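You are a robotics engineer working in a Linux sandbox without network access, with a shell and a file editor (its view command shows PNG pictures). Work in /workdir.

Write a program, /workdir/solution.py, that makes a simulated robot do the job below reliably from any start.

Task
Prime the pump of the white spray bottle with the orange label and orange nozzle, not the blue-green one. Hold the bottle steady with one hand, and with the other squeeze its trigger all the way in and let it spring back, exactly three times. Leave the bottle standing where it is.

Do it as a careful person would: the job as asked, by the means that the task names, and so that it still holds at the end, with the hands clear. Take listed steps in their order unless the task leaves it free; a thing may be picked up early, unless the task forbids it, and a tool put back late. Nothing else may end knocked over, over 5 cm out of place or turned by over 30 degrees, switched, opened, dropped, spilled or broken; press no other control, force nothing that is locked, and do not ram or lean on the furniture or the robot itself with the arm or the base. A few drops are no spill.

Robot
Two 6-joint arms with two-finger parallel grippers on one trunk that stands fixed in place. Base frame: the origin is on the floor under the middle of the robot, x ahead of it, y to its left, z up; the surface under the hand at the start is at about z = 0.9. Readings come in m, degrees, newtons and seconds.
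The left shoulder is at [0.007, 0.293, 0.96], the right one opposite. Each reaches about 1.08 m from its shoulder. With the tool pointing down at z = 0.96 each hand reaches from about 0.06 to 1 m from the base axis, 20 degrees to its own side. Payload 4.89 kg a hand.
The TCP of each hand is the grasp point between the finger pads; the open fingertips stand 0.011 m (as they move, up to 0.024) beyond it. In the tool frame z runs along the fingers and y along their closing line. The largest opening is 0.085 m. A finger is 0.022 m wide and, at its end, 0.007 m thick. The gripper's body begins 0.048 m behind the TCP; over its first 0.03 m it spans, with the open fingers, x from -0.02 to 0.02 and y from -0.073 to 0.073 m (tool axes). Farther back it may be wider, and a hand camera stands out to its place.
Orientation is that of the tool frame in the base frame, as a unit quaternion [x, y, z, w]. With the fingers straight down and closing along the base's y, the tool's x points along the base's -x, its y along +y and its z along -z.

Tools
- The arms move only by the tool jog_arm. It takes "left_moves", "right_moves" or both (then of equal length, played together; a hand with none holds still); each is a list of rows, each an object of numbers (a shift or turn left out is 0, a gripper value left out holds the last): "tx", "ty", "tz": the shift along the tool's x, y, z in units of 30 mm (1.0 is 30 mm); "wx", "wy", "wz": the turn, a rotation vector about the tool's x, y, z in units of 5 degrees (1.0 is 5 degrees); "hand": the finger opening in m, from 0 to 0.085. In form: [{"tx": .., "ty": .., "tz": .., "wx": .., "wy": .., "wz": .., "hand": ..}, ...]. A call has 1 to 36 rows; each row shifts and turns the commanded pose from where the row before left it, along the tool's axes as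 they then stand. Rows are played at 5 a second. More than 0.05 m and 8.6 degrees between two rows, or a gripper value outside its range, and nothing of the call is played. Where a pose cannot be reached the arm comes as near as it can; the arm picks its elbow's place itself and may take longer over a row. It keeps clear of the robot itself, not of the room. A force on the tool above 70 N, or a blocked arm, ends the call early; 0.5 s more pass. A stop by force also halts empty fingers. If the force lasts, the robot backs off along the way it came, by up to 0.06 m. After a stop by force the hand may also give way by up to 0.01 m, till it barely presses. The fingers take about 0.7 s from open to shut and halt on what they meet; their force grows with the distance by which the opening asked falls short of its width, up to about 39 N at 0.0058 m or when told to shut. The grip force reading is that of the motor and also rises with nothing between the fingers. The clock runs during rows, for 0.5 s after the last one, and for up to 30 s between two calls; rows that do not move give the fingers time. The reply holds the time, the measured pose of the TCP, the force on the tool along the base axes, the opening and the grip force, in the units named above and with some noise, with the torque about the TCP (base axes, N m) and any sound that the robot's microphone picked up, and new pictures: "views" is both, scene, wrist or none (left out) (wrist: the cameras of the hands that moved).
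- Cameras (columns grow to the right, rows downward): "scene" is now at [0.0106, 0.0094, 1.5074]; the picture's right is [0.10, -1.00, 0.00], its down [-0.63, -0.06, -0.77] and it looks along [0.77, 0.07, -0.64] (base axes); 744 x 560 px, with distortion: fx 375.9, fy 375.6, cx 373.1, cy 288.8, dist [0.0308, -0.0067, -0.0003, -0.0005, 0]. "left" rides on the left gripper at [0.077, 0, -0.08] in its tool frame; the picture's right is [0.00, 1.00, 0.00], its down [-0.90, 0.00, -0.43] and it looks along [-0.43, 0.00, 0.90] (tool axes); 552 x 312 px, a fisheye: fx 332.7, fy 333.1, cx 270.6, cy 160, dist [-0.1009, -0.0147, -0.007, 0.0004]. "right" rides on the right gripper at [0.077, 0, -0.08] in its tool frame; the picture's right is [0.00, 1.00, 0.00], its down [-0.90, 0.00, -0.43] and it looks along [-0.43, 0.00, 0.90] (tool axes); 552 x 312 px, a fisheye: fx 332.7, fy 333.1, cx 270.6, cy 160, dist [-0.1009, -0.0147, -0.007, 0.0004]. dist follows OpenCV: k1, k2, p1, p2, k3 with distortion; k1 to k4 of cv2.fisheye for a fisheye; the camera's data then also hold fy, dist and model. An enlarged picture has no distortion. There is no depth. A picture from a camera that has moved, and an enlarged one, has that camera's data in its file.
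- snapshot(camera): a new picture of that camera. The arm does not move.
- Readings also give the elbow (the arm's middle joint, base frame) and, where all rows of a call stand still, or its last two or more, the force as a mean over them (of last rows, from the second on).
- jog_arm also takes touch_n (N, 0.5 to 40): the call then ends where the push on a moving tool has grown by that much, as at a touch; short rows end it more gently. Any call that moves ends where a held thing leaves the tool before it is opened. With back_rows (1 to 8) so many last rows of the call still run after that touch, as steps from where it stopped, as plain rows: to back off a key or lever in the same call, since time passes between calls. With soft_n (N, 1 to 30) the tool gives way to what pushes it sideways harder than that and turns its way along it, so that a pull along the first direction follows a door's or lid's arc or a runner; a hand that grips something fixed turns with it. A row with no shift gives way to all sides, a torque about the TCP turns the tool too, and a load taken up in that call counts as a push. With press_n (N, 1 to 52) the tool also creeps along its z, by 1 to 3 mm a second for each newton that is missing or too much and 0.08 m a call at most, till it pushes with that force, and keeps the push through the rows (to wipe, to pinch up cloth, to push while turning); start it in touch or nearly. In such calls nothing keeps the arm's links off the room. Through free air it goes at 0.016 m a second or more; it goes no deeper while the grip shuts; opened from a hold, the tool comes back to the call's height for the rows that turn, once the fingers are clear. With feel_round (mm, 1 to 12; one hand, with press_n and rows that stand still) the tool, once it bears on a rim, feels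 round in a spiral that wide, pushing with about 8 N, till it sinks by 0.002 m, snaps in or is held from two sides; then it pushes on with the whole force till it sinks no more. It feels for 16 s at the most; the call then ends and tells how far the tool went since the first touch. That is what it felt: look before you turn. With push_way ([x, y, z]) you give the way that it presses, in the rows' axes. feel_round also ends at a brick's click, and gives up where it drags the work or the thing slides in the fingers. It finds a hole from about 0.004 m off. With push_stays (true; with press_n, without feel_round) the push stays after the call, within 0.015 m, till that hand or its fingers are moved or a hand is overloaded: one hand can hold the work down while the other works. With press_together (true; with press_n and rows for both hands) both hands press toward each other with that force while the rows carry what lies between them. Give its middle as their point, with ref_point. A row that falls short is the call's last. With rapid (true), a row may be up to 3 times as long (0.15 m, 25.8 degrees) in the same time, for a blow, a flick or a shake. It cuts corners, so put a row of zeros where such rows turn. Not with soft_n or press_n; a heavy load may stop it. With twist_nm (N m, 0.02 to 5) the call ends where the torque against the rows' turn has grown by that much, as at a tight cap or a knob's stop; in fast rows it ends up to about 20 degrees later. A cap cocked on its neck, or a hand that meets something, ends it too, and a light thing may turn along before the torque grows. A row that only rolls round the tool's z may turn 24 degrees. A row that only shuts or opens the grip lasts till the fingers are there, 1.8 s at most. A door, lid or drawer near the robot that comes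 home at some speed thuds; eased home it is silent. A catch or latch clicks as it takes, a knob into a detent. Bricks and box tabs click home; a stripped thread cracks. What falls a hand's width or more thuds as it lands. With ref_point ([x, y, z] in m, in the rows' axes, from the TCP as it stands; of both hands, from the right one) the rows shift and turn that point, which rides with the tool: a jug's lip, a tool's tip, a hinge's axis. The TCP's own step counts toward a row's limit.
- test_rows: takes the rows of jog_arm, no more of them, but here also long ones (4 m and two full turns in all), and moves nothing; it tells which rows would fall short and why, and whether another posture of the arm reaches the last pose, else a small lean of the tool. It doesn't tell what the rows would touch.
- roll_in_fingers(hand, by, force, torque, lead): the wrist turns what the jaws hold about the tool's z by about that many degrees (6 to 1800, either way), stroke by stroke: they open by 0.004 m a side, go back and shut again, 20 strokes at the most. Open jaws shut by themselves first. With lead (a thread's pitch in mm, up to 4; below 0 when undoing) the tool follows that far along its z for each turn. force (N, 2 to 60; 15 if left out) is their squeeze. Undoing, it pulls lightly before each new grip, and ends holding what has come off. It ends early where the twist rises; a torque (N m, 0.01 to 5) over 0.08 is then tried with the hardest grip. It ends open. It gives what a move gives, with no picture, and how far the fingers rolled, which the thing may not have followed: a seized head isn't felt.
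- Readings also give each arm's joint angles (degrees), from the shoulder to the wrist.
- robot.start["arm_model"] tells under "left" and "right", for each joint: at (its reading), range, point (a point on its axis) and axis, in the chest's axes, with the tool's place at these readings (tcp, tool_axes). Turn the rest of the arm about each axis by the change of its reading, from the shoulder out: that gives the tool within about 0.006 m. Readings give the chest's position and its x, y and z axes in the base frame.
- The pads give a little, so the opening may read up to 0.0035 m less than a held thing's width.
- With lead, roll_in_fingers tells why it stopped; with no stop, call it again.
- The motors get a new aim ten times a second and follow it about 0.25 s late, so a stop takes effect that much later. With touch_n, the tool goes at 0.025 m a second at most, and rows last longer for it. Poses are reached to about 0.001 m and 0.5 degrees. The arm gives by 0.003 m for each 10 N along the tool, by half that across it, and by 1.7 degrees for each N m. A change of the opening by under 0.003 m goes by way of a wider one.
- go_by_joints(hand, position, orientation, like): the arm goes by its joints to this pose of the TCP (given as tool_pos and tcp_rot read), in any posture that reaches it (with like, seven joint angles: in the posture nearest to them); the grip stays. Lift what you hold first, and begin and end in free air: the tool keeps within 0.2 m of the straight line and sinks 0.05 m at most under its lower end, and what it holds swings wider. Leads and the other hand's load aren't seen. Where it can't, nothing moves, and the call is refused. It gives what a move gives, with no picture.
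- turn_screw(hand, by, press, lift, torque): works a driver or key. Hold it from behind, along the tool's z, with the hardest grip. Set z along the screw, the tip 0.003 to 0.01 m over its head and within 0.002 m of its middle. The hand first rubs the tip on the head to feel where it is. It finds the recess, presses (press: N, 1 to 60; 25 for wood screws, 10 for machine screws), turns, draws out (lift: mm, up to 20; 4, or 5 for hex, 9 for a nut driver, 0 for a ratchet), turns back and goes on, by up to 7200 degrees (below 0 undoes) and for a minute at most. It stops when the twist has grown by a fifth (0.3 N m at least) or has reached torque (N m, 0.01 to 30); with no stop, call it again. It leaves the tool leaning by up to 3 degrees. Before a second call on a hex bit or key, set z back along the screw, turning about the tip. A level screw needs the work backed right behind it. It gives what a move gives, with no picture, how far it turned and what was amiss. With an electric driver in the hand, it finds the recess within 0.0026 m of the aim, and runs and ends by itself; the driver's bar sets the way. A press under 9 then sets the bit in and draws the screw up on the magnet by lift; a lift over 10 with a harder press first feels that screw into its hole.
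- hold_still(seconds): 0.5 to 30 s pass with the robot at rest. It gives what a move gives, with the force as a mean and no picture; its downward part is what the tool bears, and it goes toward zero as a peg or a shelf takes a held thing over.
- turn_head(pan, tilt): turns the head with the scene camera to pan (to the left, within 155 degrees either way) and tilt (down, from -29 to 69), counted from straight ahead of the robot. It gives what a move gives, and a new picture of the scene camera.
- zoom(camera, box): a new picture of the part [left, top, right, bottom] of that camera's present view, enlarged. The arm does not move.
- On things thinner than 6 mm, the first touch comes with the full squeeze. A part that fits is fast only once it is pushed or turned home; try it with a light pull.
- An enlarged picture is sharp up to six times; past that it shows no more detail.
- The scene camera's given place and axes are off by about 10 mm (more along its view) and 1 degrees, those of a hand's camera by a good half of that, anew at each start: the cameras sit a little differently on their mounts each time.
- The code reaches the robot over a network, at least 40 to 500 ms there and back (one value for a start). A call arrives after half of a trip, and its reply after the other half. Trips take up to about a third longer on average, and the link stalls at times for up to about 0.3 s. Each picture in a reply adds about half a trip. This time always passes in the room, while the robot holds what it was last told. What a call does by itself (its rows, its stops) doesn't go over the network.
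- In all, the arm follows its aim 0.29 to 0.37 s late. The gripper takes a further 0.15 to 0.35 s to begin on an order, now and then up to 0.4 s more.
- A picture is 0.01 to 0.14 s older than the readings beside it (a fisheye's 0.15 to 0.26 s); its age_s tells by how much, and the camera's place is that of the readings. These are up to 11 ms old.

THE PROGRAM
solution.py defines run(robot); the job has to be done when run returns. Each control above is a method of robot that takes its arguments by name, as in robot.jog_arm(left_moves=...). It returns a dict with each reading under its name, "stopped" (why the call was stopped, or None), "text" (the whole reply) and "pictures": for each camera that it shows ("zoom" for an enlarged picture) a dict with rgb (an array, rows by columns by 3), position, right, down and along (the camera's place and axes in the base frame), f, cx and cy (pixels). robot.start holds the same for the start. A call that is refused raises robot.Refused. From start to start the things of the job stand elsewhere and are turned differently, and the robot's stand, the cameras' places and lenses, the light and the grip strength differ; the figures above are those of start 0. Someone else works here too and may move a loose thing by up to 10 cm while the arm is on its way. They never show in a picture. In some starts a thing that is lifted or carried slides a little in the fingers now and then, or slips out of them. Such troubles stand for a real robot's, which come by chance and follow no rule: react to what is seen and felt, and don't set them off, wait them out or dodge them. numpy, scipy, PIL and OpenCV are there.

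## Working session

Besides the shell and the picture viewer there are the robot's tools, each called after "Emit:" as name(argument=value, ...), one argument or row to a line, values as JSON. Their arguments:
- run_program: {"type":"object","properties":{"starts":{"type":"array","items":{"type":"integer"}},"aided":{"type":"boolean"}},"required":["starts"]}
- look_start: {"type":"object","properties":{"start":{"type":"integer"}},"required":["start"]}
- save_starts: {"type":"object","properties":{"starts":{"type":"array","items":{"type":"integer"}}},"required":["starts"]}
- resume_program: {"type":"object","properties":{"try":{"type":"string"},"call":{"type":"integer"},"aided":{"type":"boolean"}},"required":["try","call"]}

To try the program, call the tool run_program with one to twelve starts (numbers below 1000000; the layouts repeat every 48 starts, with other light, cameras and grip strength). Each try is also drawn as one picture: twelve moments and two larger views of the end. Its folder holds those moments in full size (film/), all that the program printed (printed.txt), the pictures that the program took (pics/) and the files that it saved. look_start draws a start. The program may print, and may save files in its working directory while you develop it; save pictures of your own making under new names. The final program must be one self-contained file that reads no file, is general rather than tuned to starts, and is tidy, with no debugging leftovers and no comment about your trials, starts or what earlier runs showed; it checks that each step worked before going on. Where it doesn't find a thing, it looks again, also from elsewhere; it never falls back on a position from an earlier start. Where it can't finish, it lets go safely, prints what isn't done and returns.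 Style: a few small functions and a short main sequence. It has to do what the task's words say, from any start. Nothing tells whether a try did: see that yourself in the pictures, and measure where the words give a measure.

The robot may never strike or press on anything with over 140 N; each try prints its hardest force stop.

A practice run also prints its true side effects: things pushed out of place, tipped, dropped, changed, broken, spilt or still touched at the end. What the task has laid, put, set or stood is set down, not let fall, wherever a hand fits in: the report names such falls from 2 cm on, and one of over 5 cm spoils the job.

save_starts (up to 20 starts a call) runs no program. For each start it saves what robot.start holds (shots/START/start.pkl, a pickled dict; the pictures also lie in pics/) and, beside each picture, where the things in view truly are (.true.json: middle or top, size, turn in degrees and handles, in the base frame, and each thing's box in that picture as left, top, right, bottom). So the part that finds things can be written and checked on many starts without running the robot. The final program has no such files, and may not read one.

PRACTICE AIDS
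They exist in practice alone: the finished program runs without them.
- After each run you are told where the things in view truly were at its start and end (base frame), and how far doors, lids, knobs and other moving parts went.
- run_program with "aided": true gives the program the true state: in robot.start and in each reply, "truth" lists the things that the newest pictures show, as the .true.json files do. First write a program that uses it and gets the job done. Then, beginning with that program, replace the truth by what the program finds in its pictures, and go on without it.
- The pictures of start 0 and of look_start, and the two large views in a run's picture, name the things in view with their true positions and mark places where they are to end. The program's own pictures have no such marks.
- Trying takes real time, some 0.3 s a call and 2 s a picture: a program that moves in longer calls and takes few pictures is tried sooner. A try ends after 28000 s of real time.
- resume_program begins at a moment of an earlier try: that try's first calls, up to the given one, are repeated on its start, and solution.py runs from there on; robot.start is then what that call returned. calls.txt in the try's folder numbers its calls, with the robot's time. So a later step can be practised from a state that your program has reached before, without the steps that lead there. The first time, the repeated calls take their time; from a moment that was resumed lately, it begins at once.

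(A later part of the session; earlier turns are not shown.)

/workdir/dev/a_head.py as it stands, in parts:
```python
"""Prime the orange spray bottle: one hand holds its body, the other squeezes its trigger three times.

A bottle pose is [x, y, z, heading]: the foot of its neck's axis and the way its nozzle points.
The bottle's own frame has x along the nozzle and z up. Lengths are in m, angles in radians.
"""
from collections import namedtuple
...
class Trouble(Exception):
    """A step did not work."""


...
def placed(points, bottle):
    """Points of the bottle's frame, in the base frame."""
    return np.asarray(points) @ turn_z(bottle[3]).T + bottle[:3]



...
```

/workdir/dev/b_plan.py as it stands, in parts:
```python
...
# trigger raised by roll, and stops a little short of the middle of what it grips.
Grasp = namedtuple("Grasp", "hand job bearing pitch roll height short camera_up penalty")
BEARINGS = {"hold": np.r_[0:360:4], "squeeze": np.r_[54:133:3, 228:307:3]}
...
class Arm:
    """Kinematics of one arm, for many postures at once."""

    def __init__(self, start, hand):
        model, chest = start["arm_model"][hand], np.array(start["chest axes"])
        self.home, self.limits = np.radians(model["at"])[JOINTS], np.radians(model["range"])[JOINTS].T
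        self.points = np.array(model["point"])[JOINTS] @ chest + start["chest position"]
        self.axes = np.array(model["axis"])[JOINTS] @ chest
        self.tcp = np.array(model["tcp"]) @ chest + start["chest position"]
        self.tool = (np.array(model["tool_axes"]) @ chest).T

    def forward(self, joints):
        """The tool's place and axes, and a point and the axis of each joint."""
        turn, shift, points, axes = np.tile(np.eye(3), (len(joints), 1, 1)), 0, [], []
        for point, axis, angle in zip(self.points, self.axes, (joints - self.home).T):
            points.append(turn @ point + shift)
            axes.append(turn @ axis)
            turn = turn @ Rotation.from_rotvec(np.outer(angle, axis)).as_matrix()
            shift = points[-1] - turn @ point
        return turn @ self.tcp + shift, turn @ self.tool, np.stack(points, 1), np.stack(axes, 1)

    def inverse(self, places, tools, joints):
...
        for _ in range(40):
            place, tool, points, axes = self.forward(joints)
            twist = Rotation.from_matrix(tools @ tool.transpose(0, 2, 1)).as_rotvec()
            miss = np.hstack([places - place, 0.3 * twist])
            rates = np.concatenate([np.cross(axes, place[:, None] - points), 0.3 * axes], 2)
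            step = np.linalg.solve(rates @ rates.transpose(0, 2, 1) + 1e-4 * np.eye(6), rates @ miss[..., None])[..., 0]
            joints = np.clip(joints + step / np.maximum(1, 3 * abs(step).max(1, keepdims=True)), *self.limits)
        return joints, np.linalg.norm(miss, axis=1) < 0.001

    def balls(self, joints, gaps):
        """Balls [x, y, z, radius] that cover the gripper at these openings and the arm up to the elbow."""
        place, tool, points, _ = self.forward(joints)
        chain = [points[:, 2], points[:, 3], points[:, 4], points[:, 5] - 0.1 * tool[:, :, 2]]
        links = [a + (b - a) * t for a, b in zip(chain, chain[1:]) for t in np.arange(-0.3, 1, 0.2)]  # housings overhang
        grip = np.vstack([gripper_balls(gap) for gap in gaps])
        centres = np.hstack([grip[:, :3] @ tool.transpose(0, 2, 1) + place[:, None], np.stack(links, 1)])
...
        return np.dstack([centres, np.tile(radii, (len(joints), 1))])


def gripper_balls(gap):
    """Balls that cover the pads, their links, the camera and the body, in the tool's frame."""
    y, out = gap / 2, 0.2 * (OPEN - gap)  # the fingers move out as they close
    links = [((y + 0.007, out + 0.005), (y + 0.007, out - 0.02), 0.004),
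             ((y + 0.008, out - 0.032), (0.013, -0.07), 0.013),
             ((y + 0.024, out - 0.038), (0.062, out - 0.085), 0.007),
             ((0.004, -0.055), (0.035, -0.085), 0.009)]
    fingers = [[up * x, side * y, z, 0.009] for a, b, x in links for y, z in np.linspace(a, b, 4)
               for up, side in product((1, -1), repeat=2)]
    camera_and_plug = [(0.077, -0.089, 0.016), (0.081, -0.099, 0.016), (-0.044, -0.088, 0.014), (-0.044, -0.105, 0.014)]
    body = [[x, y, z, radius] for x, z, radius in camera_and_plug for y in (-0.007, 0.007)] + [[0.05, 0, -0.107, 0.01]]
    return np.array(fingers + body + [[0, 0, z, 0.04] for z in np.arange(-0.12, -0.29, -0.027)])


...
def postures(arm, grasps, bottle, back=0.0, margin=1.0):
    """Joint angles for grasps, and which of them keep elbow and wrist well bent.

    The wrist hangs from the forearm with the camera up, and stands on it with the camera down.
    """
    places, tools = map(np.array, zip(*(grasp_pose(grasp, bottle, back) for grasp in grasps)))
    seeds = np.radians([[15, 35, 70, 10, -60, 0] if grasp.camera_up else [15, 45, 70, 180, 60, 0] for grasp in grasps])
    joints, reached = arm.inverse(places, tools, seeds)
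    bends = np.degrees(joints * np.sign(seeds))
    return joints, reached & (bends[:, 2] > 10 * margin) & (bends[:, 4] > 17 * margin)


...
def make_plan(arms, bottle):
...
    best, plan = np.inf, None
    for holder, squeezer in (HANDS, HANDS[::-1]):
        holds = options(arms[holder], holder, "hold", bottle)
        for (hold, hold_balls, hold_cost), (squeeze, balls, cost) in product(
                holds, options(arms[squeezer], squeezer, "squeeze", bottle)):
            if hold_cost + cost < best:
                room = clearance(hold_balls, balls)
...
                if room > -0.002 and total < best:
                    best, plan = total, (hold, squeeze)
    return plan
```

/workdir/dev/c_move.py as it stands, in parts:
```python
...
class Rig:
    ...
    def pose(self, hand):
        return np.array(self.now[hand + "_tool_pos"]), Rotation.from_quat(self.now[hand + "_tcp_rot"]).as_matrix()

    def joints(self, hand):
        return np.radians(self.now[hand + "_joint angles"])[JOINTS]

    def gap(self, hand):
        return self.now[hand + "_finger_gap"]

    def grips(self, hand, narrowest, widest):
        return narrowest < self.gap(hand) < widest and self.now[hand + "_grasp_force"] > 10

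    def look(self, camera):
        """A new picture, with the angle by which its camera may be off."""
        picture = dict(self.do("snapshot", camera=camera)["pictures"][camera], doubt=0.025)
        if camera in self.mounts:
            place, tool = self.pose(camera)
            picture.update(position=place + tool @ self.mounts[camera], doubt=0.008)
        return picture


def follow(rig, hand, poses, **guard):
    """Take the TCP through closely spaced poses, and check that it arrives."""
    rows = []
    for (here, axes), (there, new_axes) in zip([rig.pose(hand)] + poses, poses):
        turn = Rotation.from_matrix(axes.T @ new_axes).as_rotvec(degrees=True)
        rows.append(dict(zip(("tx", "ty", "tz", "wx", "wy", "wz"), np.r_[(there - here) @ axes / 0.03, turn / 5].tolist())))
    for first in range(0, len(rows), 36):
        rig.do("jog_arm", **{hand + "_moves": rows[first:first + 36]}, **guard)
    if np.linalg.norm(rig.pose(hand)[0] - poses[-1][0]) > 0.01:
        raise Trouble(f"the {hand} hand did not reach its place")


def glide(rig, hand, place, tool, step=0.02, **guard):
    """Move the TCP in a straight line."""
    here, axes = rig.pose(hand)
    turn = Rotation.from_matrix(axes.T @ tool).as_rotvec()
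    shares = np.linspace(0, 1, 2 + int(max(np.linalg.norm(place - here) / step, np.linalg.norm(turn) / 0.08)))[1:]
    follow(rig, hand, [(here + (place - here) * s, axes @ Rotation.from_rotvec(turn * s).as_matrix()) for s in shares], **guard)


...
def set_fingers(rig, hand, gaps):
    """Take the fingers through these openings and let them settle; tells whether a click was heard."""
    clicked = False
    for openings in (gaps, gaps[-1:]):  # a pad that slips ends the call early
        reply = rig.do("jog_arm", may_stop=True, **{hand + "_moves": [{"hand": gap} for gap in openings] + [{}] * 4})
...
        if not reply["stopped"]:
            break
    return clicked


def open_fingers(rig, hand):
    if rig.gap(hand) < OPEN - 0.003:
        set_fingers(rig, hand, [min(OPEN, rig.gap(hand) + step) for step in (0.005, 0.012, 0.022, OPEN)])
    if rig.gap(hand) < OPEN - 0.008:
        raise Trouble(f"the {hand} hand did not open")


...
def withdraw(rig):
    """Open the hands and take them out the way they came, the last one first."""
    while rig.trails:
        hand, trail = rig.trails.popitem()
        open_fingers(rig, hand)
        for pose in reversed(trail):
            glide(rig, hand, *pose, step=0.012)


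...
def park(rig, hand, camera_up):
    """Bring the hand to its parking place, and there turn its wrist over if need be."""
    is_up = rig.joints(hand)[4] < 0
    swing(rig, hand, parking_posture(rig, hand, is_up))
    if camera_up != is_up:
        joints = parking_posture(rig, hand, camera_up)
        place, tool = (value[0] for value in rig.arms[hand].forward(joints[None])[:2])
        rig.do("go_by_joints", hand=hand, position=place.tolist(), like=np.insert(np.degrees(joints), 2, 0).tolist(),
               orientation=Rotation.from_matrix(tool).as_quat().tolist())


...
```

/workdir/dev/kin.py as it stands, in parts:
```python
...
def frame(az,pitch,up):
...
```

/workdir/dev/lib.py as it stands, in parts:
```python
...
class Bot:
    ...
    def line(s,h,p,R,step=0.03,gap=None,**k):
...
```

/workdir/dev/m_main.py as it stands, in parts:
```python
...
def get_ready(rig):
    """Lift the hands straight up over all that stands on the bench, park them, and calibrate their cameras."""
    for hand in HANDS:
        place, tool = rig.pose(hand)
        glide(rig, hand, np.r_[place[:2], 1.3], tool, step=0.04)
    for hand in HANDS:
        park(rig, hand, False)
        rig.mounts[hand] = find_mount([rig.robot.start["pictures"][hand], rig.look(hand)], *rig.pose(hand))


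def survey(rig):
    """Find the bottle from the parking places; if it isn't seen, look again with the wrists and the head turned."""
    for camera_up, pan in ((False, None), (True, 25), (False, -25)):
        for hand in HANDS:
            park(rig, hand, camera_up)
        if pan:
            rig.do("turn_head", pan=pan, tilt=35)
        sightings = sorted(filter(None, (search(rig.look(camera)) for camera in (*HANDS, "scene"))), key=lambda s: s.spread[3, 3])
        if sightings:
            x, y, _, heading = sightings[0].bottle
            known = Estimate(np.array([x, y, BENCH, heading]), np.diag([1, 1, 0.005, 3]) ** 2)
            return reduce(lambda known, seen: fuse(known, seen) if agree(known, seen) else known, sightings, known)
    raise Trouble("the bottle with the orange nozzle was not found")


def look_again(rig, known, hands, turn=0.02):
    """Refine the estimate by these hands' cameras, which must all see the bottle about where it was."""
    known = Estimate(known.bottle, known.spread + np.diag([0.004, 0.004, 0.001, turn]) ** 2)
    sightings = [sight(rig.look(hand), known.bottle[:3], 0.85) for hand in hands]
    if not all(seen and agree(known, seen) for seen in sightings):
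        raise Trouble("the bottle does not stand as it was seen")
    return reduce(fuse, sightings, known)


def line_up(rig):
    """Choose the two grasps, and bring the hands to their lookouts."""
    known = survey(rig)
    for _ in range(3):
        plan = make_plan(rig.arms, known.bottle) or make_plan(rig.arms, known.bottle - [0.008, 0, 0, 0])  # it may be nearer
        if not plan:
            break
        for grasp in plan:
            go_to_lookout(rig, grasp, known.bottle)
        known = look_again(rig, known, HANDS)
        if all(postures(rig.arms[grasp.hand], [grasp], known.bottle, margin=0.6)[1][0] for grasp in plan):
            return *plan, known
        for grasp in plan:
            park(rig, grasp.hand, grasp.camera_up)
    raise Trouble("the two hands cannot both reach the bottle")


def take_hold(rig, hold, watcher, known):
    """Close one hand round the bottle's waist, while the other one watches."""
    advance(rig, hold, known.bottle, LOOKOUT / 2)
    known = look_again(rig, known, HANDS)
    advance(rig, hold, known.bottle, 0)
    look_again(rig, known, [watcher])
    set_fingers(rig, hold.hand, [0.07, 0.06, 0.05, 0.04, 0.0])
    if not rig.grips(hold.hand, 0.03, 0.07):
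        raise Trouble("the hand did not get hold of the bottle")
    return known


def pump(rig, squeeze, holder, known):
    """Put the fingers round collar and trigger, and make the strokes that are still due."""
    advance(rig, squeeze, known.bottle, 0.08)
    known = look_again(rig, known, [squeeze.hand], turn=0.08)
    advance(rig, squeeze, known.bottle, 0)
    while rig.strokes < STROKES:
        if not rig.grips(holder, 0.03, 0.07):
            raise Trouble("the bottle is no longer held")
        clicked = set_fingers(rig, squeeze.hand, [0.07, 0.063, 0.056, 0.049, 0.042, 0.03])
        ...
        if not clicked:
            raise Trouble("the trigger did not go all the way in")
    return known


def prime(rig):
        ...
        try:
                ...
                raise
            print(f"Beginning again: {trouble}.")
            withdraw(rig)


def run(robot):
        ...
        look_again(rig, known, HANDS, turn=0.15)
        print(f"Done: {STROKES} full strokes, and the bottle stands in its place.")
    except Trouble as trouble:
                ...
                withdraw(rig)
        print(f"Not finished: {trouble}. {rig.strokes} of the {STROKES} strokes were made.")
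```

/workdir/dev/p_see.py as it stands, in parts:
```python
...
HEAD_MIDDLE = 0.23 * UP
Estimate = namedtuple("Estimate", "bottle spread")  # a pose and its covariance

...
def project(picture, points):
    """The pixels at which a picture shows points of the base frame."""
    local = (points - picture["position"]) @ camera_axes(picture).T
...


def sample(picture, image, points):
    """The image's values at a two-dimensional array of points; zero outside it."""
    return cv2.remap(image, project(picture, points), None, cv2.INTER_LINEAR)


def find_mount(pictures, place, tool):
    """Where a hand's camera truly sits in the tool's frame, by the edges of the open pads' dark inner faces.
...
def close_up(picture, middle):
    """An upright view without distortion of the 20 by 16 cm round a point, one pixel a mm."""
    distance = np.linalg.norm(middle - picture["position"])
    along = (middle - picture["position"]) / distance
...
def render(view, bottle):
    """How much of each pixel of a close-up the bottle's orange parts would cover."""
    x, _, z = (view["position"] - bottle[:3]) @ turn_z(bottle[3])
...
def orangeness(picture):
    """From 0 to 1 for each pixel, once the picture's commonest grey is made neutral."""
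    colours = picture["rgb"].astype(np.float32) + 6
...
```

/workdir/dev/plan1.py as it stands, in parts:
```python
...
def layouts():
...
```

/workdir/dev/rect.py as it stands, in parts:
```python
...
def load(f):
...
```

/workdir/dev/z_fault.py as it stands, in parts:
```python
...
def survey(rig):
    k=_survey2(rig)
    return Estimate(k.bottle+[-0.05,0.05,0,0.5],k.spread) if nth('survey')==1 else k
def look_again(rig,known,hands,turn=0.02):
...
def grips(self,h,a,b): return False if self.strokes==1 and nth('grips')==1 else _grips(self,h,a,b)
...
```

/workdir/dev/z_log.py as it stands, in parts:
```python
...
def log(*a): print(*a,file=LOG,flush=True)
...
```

```bash
cd /workdir && grep -h survey runs/014_*/log.txt | cut -c8- | paste - - - - - ; python dev/stat.py 014; cat > dev/final.py <<'E'
"""Prime the orange spray bottle: one hand holds its body, the other squeezes its trigger three times.

A bottle pose is [x, y, z, heading]: the foot of its neck's axis and the way its nozzle points.
The bottle's own frame has x along the nozzle and z up. Lengths are in m and angles in radians unless noted.
"""
from collections import namedtuple
from contextlib import suppress
from functools import reduce
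from itertools import product

import cv2
import numpy as np
from scipy.spatial.transform import Rotation

HANDS = ("left", "right")
STROKES = 3
ATTEMPTS = 5
UP = np.array([0.0, 0.0, 1.0])
BENCH = 0.9      # height of the work surface
CLUTTER = 0.094  # the arms stay this far above it, over the small things that stand on it
SHELVING = 1.0   # tall things may stand beyond this x
OPEN = 0.085     # widest finger opening
LOOKOUT = 0.2    # distance from which the hands look at the bottle


class Trouble(Exception):
    """A step did not work."""


# ---------------------------------------------------------------- the bottle

def slab(outline, half_width):
    return np.array([[x, y, z] for x, z in outline for y in (-half_width, half_width)]) / 1000


def drum(radius, low, high):
    angles = np.arange(16) * np.pi / 8
    return np.array([[radius * np.cos(a), radius * np.sin(a), z] for a in angles for z in (low, high)]) / 1000


# Its top as convex parts, drawn up in mm. A part's tier is the band of heights by which it hides others.
Part = namedtuple("Part", "tier orange corners")
LOW, MIDDLE, HIGH = (0, 0.207), (0.207, 0.237), (0.237, 1)
NECK = Part(LOW, False, drum(13.8, 175, 207))
COLLAR = Part(MIDDLE, True, drum(16, 207, 225))
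STEM = Part(MIDDLE, True, drum(10.7, 225, 237.5))
LEVER = Part(MIDDLE, True, slab([(32.5, 243), (39.5, 246), (46.5, 222), (40.5, 220)], 6.2))
TRIGGER = Part(MIDDLE, True, slab([(40.5, 220), (46.5, 222), (44, 200.5), (39, 200.5)], 6.2))
TAIL = Part(MIDDLE, False, slab([(-16, 237.5), (-35, 225), (-39, 229), (-37, 238)], 11.5))
HEAD = Part(HIGH, False, slab([(-37, 237.5), (12.5, 238.5), (44.5, 248), (44.5, 268.5), (-25, 266.5)], 11.5))
NOZZLE = Part(HIGH, True, slab([(44.5, 251.5), (58, 251.5), (58, 264.5), (44.5, 264.5)], 7))
PARTS = NECK, COLLAR, STEM, LEVER, TRIGGER, TAIL, HEAD, NOZZLE


def turn_z(angle):
    return Rotation.from_euler("z", angle).as_matrix()


def placed(points, bottle):
    """Points of the bottle's frame, in the base frame."""
    return points @ turn_z(bottle[3]).T + bottle[:3]


# ---------------------------------------------------------------- seeing

Estimate = namedtuple("Estimate", "bottle spread")  # a bottle pose and its covariance


def camera_axes(picture):
    return np.array([picture["right"], picture["down"], picture["along"]])


def project(picture, points):
    """The pixels at which a picture shows points of the base frame."""
    local = (points - picture["position"]) @ camera_axes(picture).T
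    flat = local[..., :2] / np.maximum(local[..., 2:], 1e-3)
    radius = np.linalg.norm(flat, axis=-1, keepdims=True) + 1e-9
    if picture.get("model") == "fisheye":
        bent = np.arctan(radius) * np.polyval([*picture["dist"][::-1], 1], np.arctan(radius) ** 2)
    else:
        bent = radius * np.polyval([*picture.get("dist", [])[1::-1], 1], radius ** 2)
    pixels = flat * bent / radius * [picture["f"], picture.get("fy", picture["f"])] + [picture["cx"], picture["cy"]]
    return np.where(radius < 1.8, pixels, -99).astype(np.float32)


def sample(picture, image, points):
    """The image's values at a two-dimensional array of points; zero outside it."""
    return cv2.remap(image, project(picture, points), None, cv2.INTER_LINEAR)


def blur(image, width):
    return cv2.GaussianBlur(image, (0, 0), width)


def find_mount(pictures, place, tool):
    """Where a hand's camera sits in the tool's frame, by the edges of the open pads' dark inner faces.

    The pictures show them against different backgrounds; the last one was taken at this tool pose.
    """
    shade = np.mean([np.log(blur(picture["rgb"].mean(2, dtype=np.float32), 1) + 10) for picture in pictures], 0)
    edges = [([x, z], [np.sign(x), 0]) for x in (-0.011, 0.013) for z in np.linspace(-0.012, 0.005, 5)]
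    edges += [([x, 0.011], [0, 1]) for x in np.linspace(-0.006, 0.006, 5)]
    rim = np.array([[x, y, z] for (x, z), _ in edges for y in (-0.0435, 0.0435)])
    outward = np.repeat([[x, 0, z] for _, (x, z) in edges], 2, axis=0)
    picture = pictures[-1]
    mount = (picture["position"] - place) @ tool
    for step in (0.0016, 0.0003):
        mounts = mount + step * np.array(list(product(range(-13, 14), repeat=3)))
        points = (rim - mounts[:, None]) @ tool.T + picture["position"]
        outside, inside = (sample(picture, shade, points + side * outward @ tool.T) for side in (0.0012, -0.0012))
        mount = mounts[np.tanh(2 * (outside - inside)).sum(1).argmax()]
    return mount


def orangeness(picture):
    """From 0 to 1 for each pixel, once the picture's commonest grey is made neutral."""
    colours = picture["rgb"].astype(np.float32) + 6
    tints = np.log(colours / colours[..., 1:2])[(colours.min(2) > 45) & (colours.max(2) < 255)][::7]
    cast = np.zeros(3, np.float32)
    for reach in (0.3, 0.2, 0.1):
        cast = np.median(np.vstack([cast, tints[np.linalg.norm(tints - cast, axis=1) < reach]]), 0)
    red, green, blue = cv2.split(colours / np.exp(cast))
    return np.clip(((red - green) / (red + green) - 0.2 * (green - blue) / (green + blue) - 0.07) / 0.13, 0, 1)


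def close_up(picture, middle):
    """An upright view without distortion of the 20 by 16 cm round a point, one pixel a mm."""
    distance = np.linalg.norm(middle - picture["position"])
    along = (middle - picture["position"]) / distance
    right = np.cross(along, UP) / np.linalg.norm(along[:2])
    down = np.cross(along, right)
    rows, columns = np.mgrid[-80:80, -100:100][..., None] / 1000
    points = middle + columns * right + rows * down
    orange = sample(picture, orangeness(picture), points)
    bright = np.clip(sample(picture, picture["rgb"], points).max(2) / 20 - 2, 0.1, 1)  # a dark finger may hide things
    return dict(position=picture["position"], right=right, down=down, along=along, f=1000 * distance, cx=100, cy=80,
                distance=distance, orange=orange, trust=np.maximum(orange, bright).astype(np.float32))


def render(view, bottle):
    """How much of each pixel of a close-up the bottle's orange parts would cover."""
    x, _, z = (view["position"] - bottle[:3]) @ turn_z(bottle[3])

    def farness(part):
        return abs(z - np.clip(z, *part.tier)), abs(x - np.clip(x, min(part.corners[:, 0]), max(part.corners[:, 0])))

    canvas = np.zeros((4 * 160, 4 * 200), np.uint8)
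    for part in sorted(PARTS, key=farness, reverse=True):
        outline = cv2.convexHull(np.int32(16 * (4 * project(view, placed(part.corners, bottle)) + 1.5)))
        cv2.fillConvexPoly(canvas, outline, 255 * part.orange, shift=4)
    return cv2.resize(canvas, (200, 160), interpolation=cv2.INTER_AREA) / np.float32(255)


def rough_fit(view, guess):
    """The best of all headings and of all shifts of up to 3 cm across the view."""
    fits = []
    for heading in np.radians(range(0, 360, 12)):
        model = render(view, np.r_[guess, heading])[30:-30, 30:-30]
        scores = cv2.matchTemplate(view["trust"] * (2 * view["orange"] - 1), model - 0.5 * blur(model, 4), cv2.TM_CCORR)
        _, score, _, (column, row) = cv2.minMaxLoc(scores)
        fits.append((score, *guess + ((column - 30) * view["right"] + (row - 30) * view["down"]) / 1000, heading))
    return np.array(max(fits)[1:])


def fine_fit(view, bottle):
    """Refine a pose by least squares on the orange pixels."""
    def misfit(pose):
        return blur(view["trust"] * (render(view, pose) - view["orange"]), 1.2).ravel()

    steps = np.diag([0.0, 0.0, 0.0, 0.05])
    steps[:3, :3] = camera_axes(view) * [[0.0006], [0.0006], [0.015 * view["distance"]]]
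    for _ in range(8):
        rates = np.array([misfit(bottle + step) - misfit(bottle - step) for step in steps]) / 2
        firmness = rates @ rates.T + 0.1 * np.eye(4)
        bottle = bottle - np.clip(np.linalg.solve(firmness, rates @ misfit(bottle)), -2, 2) @ steps
    return Estimate(bottle, 9 * steps.T @ np.linalg.inv(firmness) @ steps)


def sight(picture, guess, least_match):
    """The bottle near a guessed place; None if its orange parts don't match the picture that well."""
    view = close_up(picture, guess + 0.23 * UP)
    bottle, spread = fine_fit(view, rough_fit(view, guess))
    model = render(view, bottle)
    near = view["trust"] * (blur(model, 4) > 0.03)
    model, seen = blur(model, 1.5), blur(view["orange"], 1.5)
    common = (near * model * seen).sum()
    if common < 100 or common < least_match * np.sqrt((near * model ** 2).sum() * (near * seen ** 2).sum()):
        return None
    depth_error = np.r_[0.1 * view["distance"] ** 2 * view["along"], 0]  # blur shrinks far things
    camera_error = np.diag([picture["doubt"] * view["distance"]] * 3 + [0.02])
    return Estimate(bottle, spread + np.outer(depth_error, depth_error) + camera_error ** 2)


def search(picture):
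    """The bottle anywhere in a picture from above, or None: try where there is orange with none above and below."""
    orange = orangeness(picture)
    grid = np.dstack(np.meshgrid(np.arange(0.3, 1.3, 0.004), np.arange(-0.8, 0.8, 0.004), BENCH))
    collar, neck, head = (blur(sample(picture, orange, grid + z * UP), 1.2) for z in (0.208, 0.18, 0.255))
    score = collar - neck - head
    peaks = (score == cv2.dilate(score, np.ones((15, 15)))) & (score > 0.25)
    spots = grid[peaks][np.argsort(-score[peaks])[:4]]
    return next(filter(None, (sight(picture, spot, 0.92) for spot in spots)), None)


def surprise(known, seen):
    """From the known pose to the seen one, with the heading the short way round."""
    change = seen.bottle - known.bottle
    return np.r_[change[:3], (change[3] + np.pi) % (2 * np.pi) - np.pi]


def agree(known, seen):
    leeway = known.spread + 3 * seen.spread + np.diag([0.002, 0.002, 0.002, 0.08]) ** 2
    return surprise(known, seen) @ np.linalg.solve(leeway, surprise(known, seen)) < 16


def fuse(known, seen):
    gain = known.spread @ np.linalg.inv(known.spread + seen.spread)
    return Estimate(known.bottle + gain @ surprise(known, seen), known.spread - gain @ known.spread)


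# ---------------------------------------------------------------- planning

# A hand comes in along its bearing (counted from the nozzle), sloping down by pitch and with the finger on the
# trigger raised by roll (all in degrees); it stops a little short of the middle of what it grips.
Grasp = namedtuple("Grasp", "hand job bearing pitch roll height short camera_up penalty")
BEARINGS = {"hold": np.r_[0:360:4], "squeeze": np.r_[54:133:3, 228:307:3]}
STYLES = {
    "hold": [(0, 0, 0.154, 0.004, True, 0),         # level, at the waist
             (0, 0, 0.149, 0.004, True, 0),         # more room for the other hand
             (-5, 0, 0.158, 0.009, True, 2),        # a longer reach
             (28, 0, 0.135, 0.007, False, 8)],      # the longest reach
    "squeeze": [(20, 0, 0.202, 0.004, False, 0),    # on the trigger's lower half, opposite the collar
                (16, 9, 0.199, 0.004, False, 1.5),  # ducks under the tail of the head
                (0, 0, 0.202, 0.004, True, 0),      # with the wrist the other way up
                (10, 0, 0.202, 0.004, True, 0)],
}
JOINTS = [0, 1, 3, 4, 5, 6]  # the third of the seven readings is fixed
ELBOW, WRIST = 2, 4          # among those six


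class Arm:
    """Kinematics of one arm, for many postures at once."""

    def __init__(self, start, hand):
        model, chest = start["arm_model"][hand], np.array(start["chest axes"])
        self.home, self.limits = np.radians(model["at"])[JOINTS], np.radians(model["range"])[JOINTS].T
        self.points = np.array(model["point"])[JOINTS] @ chest + start["chest position"]
        self.axes = np.array(model["axis"])[JOINTS] @ chest
        self.tcp = np.array(model["tcp"]) @ chest + start["chest position"]
        self.tool = (np.array(model["tool_axes"]) @ chest).T

    def forward(self, joints):
        """The tool's place and axes, and a point and the axis of each joint."""
        turn, shift, points, axes = np.tile(np.eye(3), (len(joints), 1, 1)), 0, [], []
        for point, axis, angle in zip(self.points, self.axes, (joints - self.home).T):
            points.append(turn @ point + shift)
            axes.append(turn @ axis)
            turn = turn @ Rotation.from_rotvec(np.outer(angle, axis)).as_matrix()
            shift = points[-1] - turn @ point
        return turn @ self.tcp + shift, turn @ self.tool, np.stack(points, 1), np.stack(axes, 1)

    def inverse(self, places, tools, joints):
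        """Joint angles for these tool poses, starting from `joints`, and which of them get there."""
        for _ in range(40):
            place, tool, points, axes = self.forward(joints)
            twist = Rotation.from_matrix(tools @ tool.transpose(0, 2, 1)).as_rotvec()
            miss = np.hstack([places - place, 0.3 * twist])
            rates = np.concatenate([np.cross(axes, place[:, None] - points), 0.3 * axes], 2)
            step = np.linalg.solve(rates @ rates.transpose(0, 2, 1) + 1e-4 * np.eye(6), rates @ miss[..., None])[..., 0]
            joints = np.clip(joints + step / np.maximum(1, 3 * abs(step).max(1, keepdims=True)), *self.limits)
        return joints, np.linalg.norm(miss, axis=1) < 0.001

    def balls(self, joints, gaps):
        """Balls [x, y, z, radius] that cover the gripper at these openings and the arm up to the elbow."""
        place, tool, points, _ = self.forward(joints)
        chain = [points[:, 2], points[:, 3], points[:, 4], points[:, 5] - 0.1 * tool[:, :, 2]]
        links = [a + (b - a) * t for a, b in zip(chain, chain[1:]) for t in np.arange(-0.3, 1, 0.2)]  # caps overhang
        grip = np.vstack([gripper_balls(gap) for gap in gaps])
        centres = np.hstack([grip[:, :3] @ tool.transpose(0, 2, 1) + place[:, None], np.stack(links, 1)])
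        radii = np.r_[grip[:, 3], [0.042] * len(links)]
        return np.dstack([centres, np.tile(radii, (len(joints), 1))])


def gripper_balls(gap):
    """Balls that cover the pads, their links, the camera and the body, in the tool's frame."""
    half, out = gap / 2, 0.2 * (OPEN - gap)  # the fingers move out as they close
    links = [((half + 0.007, out + 0.005), (half + 0.007, out - 0.02), 0.004),
             ((half + 0.008, out - 0.032), (0.013, -0.07), 0.013),
             ((half + 0.024, out - 0.038), (0.062, out - 0.085), 0.007),
             ((0.004, -0.055), (0.035, -0.085), 0.009)]
    fingers = [[up * x, side * y, z, 0.009] for a, b, x in links for y, z in np.linspace(a, b, 4)
               for up, side in product((1, -1), repeat=2)]
    camera_and_plug = [(0.077, -0.089, 0.016), (0.081, -0.099, 0.016), (-0.044, -0.088, 0.014), (-0.044, -0.105, 0.014)]
    fittings = [[x, y, z, radius] for x, z, radius in camera_and_plug for y in (-0.007, 0.007)]
    body = [[0.05, 0, -0.107, 0.01]] + [[0, 0, z, 0.04] for z in np.arange(-0.12, -0.29, -0.027)]
    return np.array(fingers + fittings + body)


def clearance(some, others):
    """The narrowest gap between two sets of balls. They overstate the links by a few mm."""
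    a, b = some[..., :, None, :], others[..., None, :, :]
    return (np.linalg.norm(a[..., :3] - b[..., :3], axis=-1) - a[..., 3] - b[..., 3]).min((-1, -2))


def grasp_pose(grasp, bottle, back=0.0):
    """The TCP's place and axes for a grasp, or `back` before it; at the lookout, high enough to see the head."""
    bearing, pitch, roll = np.radians([grasp.bearing, grasp.pitch, grasp.roll])
    level = np.array([np.cos(bearing), np.sin(bearing), 0])
    across = np.cross(level, UP) * (1 if grasp.camera_up else -1)
    along = level * np.cos(pitch) - UP * np.sin(pitch)
    place = grasp.height * UP - (grasp.short + back) * level
    if grasp.job == "hold":
        place[2] += back * max(0, np.sin(pitch))
    else:  # centred between the back of the collar and the trigger when it is fully in
        forward = across * np.sign(across[0])
        place += forward * (0.0195 * forward[0] - 0.008) + level * 0.019 * level[0]
        across = np.sign(across[0]) * np.sin(roll) * (UP * np.cos(pitch) + level * np.sin(pitch)) + np.cos(roll) * across
    if back >= LOOKOUT:
        place[2] = 0.26
    return placed(place, bottle), turn_z(bottle[3]) @ np.column_stack([np.cross(across, along), across, along])


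def postures(arm, grasps, bottle, back=0.0, margin=1.0):
    """Joint angles for grasps, and which of them keep elbow and wrist well bent.

    The wrist hangs from the forearm with the camera up, and stands on it with the camera down.
    """
    places, tools = map(np.array, zip(*(grasp_pose(grasp, bottle, back) for grasp in grasps)))
    seeds = np.radians([[15, 35, 70, 10, -60, 0] if grasp.camera_up else [15, 45, 70, 180, 60, 0] for grasp in grasps])
    joints, reached = arm.inverse(places, tools, seeds)
    bends = np.degrees(joints * np.sign(seeds))
    return joints, reached & (bends[:, ELBOW] > 10 * margin) & (bends[:, WRIST] > 17 * margin)


def options(arm, hand, job, bottle):
    """The grasps that this arm can make for a job, cheapest first, with their balls and what they cost."""
    grasps = [Grasp(hand, job, bearing, *style) for bearing, style in product(BEARINGS[job], STYLES[job])
              if np.cos(np.radians(bearing) + bottle[3]) > -0.2]
    joints, sound = postures(arm, grasps, bottle)
    for back in (LOOKOUT / 2, LOOKOUT):
        sound &= postures(arm, grasps, bottle, back)[1]
    bearing = np.radians([grasp.bearing for grasp in grasps])
    if job == "hold":
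        gaps, untouched, slant = [0.055], [TAIL, HEAD, NOZZLE, TRIGGER], np.sin(bearing) / 0.6
    else:
        gaps, untouched, slant = [OPEN, 0.06], [TAIL, HEAD, NOZZLE], np.cos(bearing) / np.where(np.cos(bearing) > 0, 0.14, 0.28)
    balls = arm.balls(joints, gaps)
    height = np.where(balls[..., 0] > 0.5, balls[..., 2] - balls[..., 3], np.inf).min(1) - bottle[2]
    depth = (balls[..., 0] + balls[..., 3]).max(1)
    corners = placed(np.vstack([part.corners for part in untouched]), bottle)
    room = clearance(balls, np.pad(corners, ((0, 0), (0, 1))))
    sound &= (height > CLUTTER - 0.006) & (depth < max(SHELVING, bottle[0] + 0.08)) & (room > -0.004)
    cost = [grasp.penalty for grasp in grasps] + slant ** 2 + (0.4 / joints[:, ELBOW]) ** 2 + (0.35 / joints[:, WRIST]) ** 2
    cost += np.maximum(0, [depth - SHELVING, CLUTTER - height, 0.006 - room]).T @ [60, 500, 500]
    return [(grasps[i], balls[i], cost[i]) for i in np.argsort(cost) if sound[i]]


def make_plan(arms, bottle):
    """The cheapest pair of grasps (hold, squeeze) that leaves room between the two hands, if there is one."""
    best, plan = np.inf, None
    for holder, squeezer in (HANDS, HANDS[::-1]):
        holds = options(arms[holder], holder, "hold", bottle)
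        squeezes = options(arms[squeezer], squeezer, "squeeze", bottle)
        for (hold, hold_balls, hold_cost), (squeeze, balls, cost) in product(holds, squeezes):
            if hold_cost + cost < best:
                room = clearance(hold_balls, balls)
                total = hold_cost + cost + (max(0, 0.02 - room) / 0.008) ** 2 + 1500 * max(0, 0.008 - room)
                if room > -0.002 and total < best:
                    best, plan = total, (hold, squeeze)
    return plan


# ---------------------------------------------------------------- moving

class Rig:
    """The robot, its latest readings and how far the job has come."""

    def __init__(self, robot):
        self.robot, self.now = robot, dict(robot.start)
        self.arms = {hand: Arm(robot.start, hand) for hand in HANDS}
        self.mounts = {}  # where each hand's camera sits
        self.trails = {}  # for each hand near the bottle, the poses that it came by
        self.strokes = 0

    def do(self, control, may_stop=False, **arguments):
        try:
            reply = getattr(self.robot, control)(**arguments)
        except self.robot.Refused as refusal:
            raise Trouble(f"{control} was refused ({refusal})") from None
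        self.now.update(reply)
        if reply.get("stopped") and not may_stop:
            raise Trouble(f"{control} was stopped ({reply['stopped']})")
        return reply

    def pose(self, hand):
        return np.array(self.now[hand + "_tool_pos"]), Rotation.from_quat(self.now[hand + "_tcp_rot"]).as_matrix()

    def joints(self, hand):
        return np.radians(self.now[hand + "_joint angles"])[JOINTS]

    def camera_up(self, hand):
        return self.joints(hand)[WRIST] < 0

    def gap(self, hand):
        return self.now[hand + "_finger_gap"]

    def holds_bottle(self, hand):
        return 0.03 < self.gap(hand) < 0.07 and self.now[hand + "_grasp_force"] > 8

    def look(self, camera):
        """A new picture, with the angle by which its camera may be off."""
        picture = dict(self.do("snapshot", camera=camera)["pictures"][camera], doubt=0.025)
        if camera in self.mounts:
            place, tool = self.pose(camera)
            picture.update(position=place + tool @ self.mounts[camera], doubt=0.008)
        return picture


def follow(rig, hand, poses, **guard):
    """Take the TCP through closely spaced poses, and check that it arrives."""
    rows = []
    for (here, axes), (there, new_axes) in zip([rig.pose(hand)] + poses, poses):
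        turn = Rotation.from_matrix(axes.T @ new_axes).as_rotvec(degrees=True)
        row = np.r_[(there - here) @ axes / 0.03, turn / 5]
        rows.append(dict(zip(("tx", "ty", "tz", "wx", "wy", "wz"), row.tolist())))
    for first in range(0, len(rows), 36):
        rig.do("jog_arm", **{hand + "_moves": rows[first:first + 36]}, **guard)
    if np.linalg.norm(rig.pose(hand)[0] - poses[-1][0]) > 0.01:
        raise Trouble(f"the {hand} hand did not reach its place")


def glide(rig, hand, place, tool, step=0.02, **guard):
    """Move the TCP in a straight line."""
    here, axes = rig.pose(hand)
    turn = Rotation.from_matrix(axes.T @ tool).as_rotvec()
    shares = np.linspace(0, 1, 2 + int(max(np.linalg.norm(place - here) / step, np.linalg.norm(turn) / 0.08)))[1:]
    poses = [(here + (place - here) * share, axes @ Rotation.from_rotvec(turn * share).as_matrix()) for share in shares]
    follow(rig, hand, poses, **guard)


def swing(rig, hand, joints):
    """Move the arm evenly by its joints, to a posture with the wrist the same way up."""
    steps = 2 + int(abs(joints - rig.joints(hand)) @ [1.0, 1.0, 0.8, 0.45, 0.45, 0.35] / 0.042)
    places, tools, _, _ = rig.arms[hand].forward(np.linspace(rig.joints(hand), joints, steps)[1:])
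    follow(rig, hand, list(zip(places, tools)))


def parking(rig, hand, camera_up):
    """Place, axes and joint angles high up and to the side, where the hand's camera overlooks the bench."""
    side = 1 if hand == "left" else -1
    place = np.array([0.5, 0.28 * side, 1.33])
    tool = Rotation.from_euler("ZYZ", [-15 * side, 90, 180] if camera_up else [-40 * side, 150, 0], degrees=True)
    seed = np.radians([[0, 0, 90, 0, -60, 0] if camera_up else [0, 0, 90, 120, 80, 0]])
    return place, tool, rig.arms[hand].inverse(place[None], tool.as_matrix()[None], seed)[0][0]


def park(rig, hand, camera_up):
    """Bring the hand to its parking place, and there turn its wrist over if need be."""
    swing(rig, hand, parking(rig, hand, rig.camera_up(hand))[2])
    if rig.camera_up(hand) != camera_up:
        place, tool, joints = parking(rig, hand, camera_up)
        rig.do("go_by_joints", hand=hand, position=place.tolist(), orientation=tool.as_quat().tolist(),
               like=np.insert(np.degrees(joints), 2, 0).tolist())
    if rig.camera_up(hand) != camera_up:
        raise Trouble(f"the {hand} wrist did not turn over")


def go_to_lookout(rig, grasp, bottle):
    if rig.camera_up(grasp.hand) != grasp.camera_up:
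        park(rig, grasp.hand, grasp.camera_up)
    swing(rig, grasp.hand, postures(rig.arms[grasp.hand], [grasp], bottle, LOOKOUT)[0][0])


def set_fingers(rig, hand, gaps):
    """Take the fingers through these openings and let them settle; tells whether a click was heard."""
    clicked = False
    for openings in (gaps, gaps[-1:]):  # a pad that slips ends the call early
        reply = rig.do("jog_arm", may_stop=True, **{hand + "_moves": [{"hand": gap} for gap in openings] + [{}] * 4})
        clicked |= "click" in str(reply.get("heard"))
        if not reply.get("stopped"):
            break
    return clicked


def open_fingers(rig, hand):
    if rig.gap(hand) < OPEN - 0.003:
        set_fingers(rig, hand, [min(OPEN, rig.gap(hand) + step) for step in (0.005, 0.012, 0.022, OPEN)])
    if rig.gap(hand) < OPEN - 0.008:
        raise Trouble(f"the {hand} hand did not open")


def advance(rig, grasp, bottle, back):
    """Bring a hand to `back` before its grasp, and note the way; the last stretch ends at any touch."""
    rig.trails.setdefault(grasp.hand, []).append(rig.pose(grasp.hand))
    glide(rig, grasp.hand, *grasp_pose(grasp, bottle, back), **({} if back else {"touch_n": 5}))


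def withdraw(rig):
    """Open the hands and take them out the way they came, the last one first."""
    while rig.trails:
        hand, trail = rig.trails.popitem()
        open_fingers(rig, hand)
        for pose in reversed(trail):
            glide(rig, hand, *pose, step=0.012)


# ---------------------------------------------------------------- the job

def get_ready(rig):
    """Lift the hands straight up over all that stands on the bench, park them, and calibrate their cameras."""
    for hand in HANDS:
        place, tool = rig.pose(hand)
        glide(rig, hand, np.r_[place[:2], 1.3], tool, step=0.04)
    for hand in HANDS:
        park(rig, hand, False)
        rig.mounts[hand] = find_mount([rig.robot.start["pictures"][hand], rig.look(hand)], *rig.pose(hand))


def survey(rig):
    """Find the bottle with all three cameras; if none sees it, look again with the wrists and the head turned."""
    for camera_up, pan in ((False, None), (True, 25), (False, -25)):
        for hand in HANDS:
            park(rig, hand, camera_up)
        if pan:
            rig.do("turn_head", pan=pan, tilt=35)
        sightings = list(filter(None, (search(rig.look(camera)) for camera in (*HANDS, "scene"))))
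        if sightings:
            agreeing = max(([other for other in sightings if agree(one, other)] for one in sightings), key=len)
            x, y, _, heading = agreeing[0].bottle
            return reduce(fuse, agreeing, Estimate(np.array([x, y, BENCH, heading]), np.diag([1, 1, 0.005, 3]) ** 2))
    raise Trouble("the bottle with the orange nozzle was not found")


def look_again(rig, known, hands, may_turn=0.02):
    """Refine the estimate by these hands' cameras, which must all see the bottle about where it was."""
    known = Estimate(known.bottle, known.spread + np.diag([0.004, 0.004, 0.001, may_turn]) ** 2)
    sightings = [sight(rig.look(hand), known.bottle[:3], 0.85) for hand in hands]
    if not all(seen and agree(known, seen) for seen in sightings):
        raise Trouble("the bottle does not stand as it was seen before")
    return reduce(fuse, sightings, known)


def line_up(rig):
    """Choose the two grasps and bring the hands to their lookouts; choose anew if a closer look calls for it."""
    known = survey(rig)
    for _ in range(3):
        nearest = known.bottle - [0.008, 0, 0, 0]  # a bottle that seems just out of reach may not be
        plan = make_plan(rig.arms, known.bottle) or make_plan(rig.arms, nearest)
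        if not plan:
            break
        for grasp in plan:
            go_to_lookout(rig, grasp, known.bottle)
        known = look_again(rig, known, HANDS)
        if all(postures(rig.arms[grasp.hand], [grasp], known.bottle, margin=0.6)[1][0] for grasp in plan):
            return *plan, known
        for grasp in plan:
            park(rig, grasp.hand, grasp.camera_up)
    raise Trouble("the two hands cannot both reach the bottle")


def take_hold(rig, hold, watcher, known):
    """Close one hand round the bottle's waist, looking on the way whether it still stands there."""
    for back in (0.15, 0.1):
        advance(rig, hold, known.bottle, back)
        known = look_again(rig, known, HANDS)
    advance(rig, hold, known.bottle, 0)
    look_again(rig, known, [watcher])
    set_fingers(rig, hold.hand, [0.07, 0.06, 0.05, 0.04, 0.0])
    if not rig.holds_bottle(hold.hand):
        raise Trouble("the hand did not get hold of the bottle")
    return known


def pump(rig, squeeze, holder, known):
    """Put the fingers round collar and trigger, and make the strokes that are due; a full one ends in a click."""
    advance(rig, squeeze, known.bottle, 0.08)
    known = look_again(rig, known, [squeeze.hand], may_turn=0.08)
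    advance(rig, squeeze, known.bottle, 0)
    while rig.strokes < STROKES:
        if not rig.holds_bottle(holder):
            raise Trouble("the bottle is no longer held")
        if not set_fingers(rig, squeeze.hand, [0.07, 0.063, 0.056, 0.049, 0.042, 0.03]):
            raise Trouble("the trigger did not go all the way in")
        rig.strokes += 1
        open_fingers(rig, squeeze.hand)
    return known


def prime(rig):
    """Hold and pump; where a step fails, let go and begin again from finding the bottle."""
    for attempt in range(1, ATTEMPTS + 1):
        try:
            hold, squeeze, known = line_up(rig)
            known = take_hold(rig, hold, squeeze.hand, known)
            return pump(rig, squeeze, hold.hand, known)
        except Trouble as trouble:
            if attempt == ATTEMPTS or rig.strokes == STROKES:
                raise
            print(f"Beginning again: {trouble}.")
            withdraw(rig)


def run(robot):
    rig = Rig(robot)
    try:
        get_ready(rig)
        known = prime(rig)
        withdraw(rig)
        look_again(rig, known, HANDS, may_turn=0.15)
        print(f"Done: {STROKES} full strokes, and the bottle stands in its place.")
    except Trouble as trouble:
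        while rig.trails:
            with suppress(Trouble):
                withdraw(rig)
        print(f"Not finished: {trouble}. {rig.strokes} of the {STROKES} strokes were made.")
E
cat > dev/cmp.py <<'E'
import sys,pickle,glob,numpy as np
A={};B={}
exec(''.join(open(f'dev/{f}.py').read() for f in ('a_head','p_see','b_plan','c_move')),A); exec(open('dev/final.py').read(),B)
sys.path.insert(0,'dev'); import plan1
aa,ab=({h:M['Arm'](plan1.s0,h) for h in ('left','right')} for M in (A,B))
for s,o,noz,j in list(plan1.layouts()):
    if s not in (0,1,4,7,20,21,26): continue
    b=np.r_[o,np.radians(noz)]; pa,pb=A['make_plan'](aa,b),B['make_plan'](ab,b); assert tuple(map(tuple,pa))==tuple(map(tuple,pb)),(pa,pb)
for job in A['STYLES']:
  for st in A['STYLES'][job]:
    for br in (66,120,250,290):
      for back in (0,.1,.2):
        g=A['Grasp']('left',job,br,*st)
        for x,y in zip(A['grasp_pose'](g,b,back),B['grasp_pose'](g,b,back)): assert np.allclose(x,y)
D=pickle.load(open('runs/013_start60/data.pkl','rb')); worst=0
for d in D:
    x,y=(M['sight'](d['pic'],d['known'][0][:3],.85) if 'known' in d else M['search'](d['pic']) for M in (A,B))
    worst=max(worst,abs(x.bottle-y.bottle).max(),abs(x.spread-y.spread).max())
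d=pickle.load(open('runs/010_start3/data.pkl','rb')); E=[e for e in d if e['cam']=='left'][:2]
print(worst,[M['find_mount']([e['pic'] for e in E],*E[-1]['pose']['left']) for M in (A,B)])
E
python dev/cmp.py; awk 'length>125' dev/final.py; wc -l dev/final.py
```

```text
[ 0.6071 -0.0958  0.9013] h82.1	[ 0.6041 -0.1007  0.9017] h81.4	[ 0.604  -0.1005  0.9016] h81.4	[ 0.604  -0.1005  0.9017] h81.4	[ 0.6043 -0.0983  0.9018] h81.4
[ 0.8744 -0.1346  0.901 ] h155.1	[ 0.8708 -0.1383  0.8991] h154.8	[ 0.8702 -0.1381  0.8987] h154.7	[ 0.87  -0.138  0.899] h154.4	[ 0.8687 -0.1378  0.8989] h153.3
[ 0.8809 -0.1413  0.9001] h306.8	[ 0.8816 -0.1388  0.9006] h306.7	[ 0.8815 -0.1388  0.9006] h306.7	[ 0.8812 -0.139   0.9007] h306.8	[ 0.8814 -0.1408  0.9007] h307.4
014_start108/ left [ 48.  -49.5   2.4 -28.7] [0.96]
014_start108/ right [  63.1    4.4  -11.  -104.9] []
014_start50/l left [ 38.3 -18.7  -2.1  45. ] [0.9]
014_start50/l right [ -1.7 -32.3  10.8 145.8] []
014_start78/l left [ 51.7 -49.7   2.1 -29.1] [0.96]
014_start78/l right [65.2 49.9  8.5 11.2] []
72 rms [13.7 11.1  2.3 22.5] strokes 12 9 [29.4  0. ] [51.9 31.9]
4.336808689942018e-19 [array([ 0.075, -0.001, -0.078]), array([ 0.075, -0.001, -0.078])]
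        gaps, untouched, slant = [OPEN, 0.06], [TAIL, HEAD, NOZZLE], np.cos(bearing) / np.where(np.cos(bearing) > 0, 0.14, 0.28)
615 dev/final.py
```

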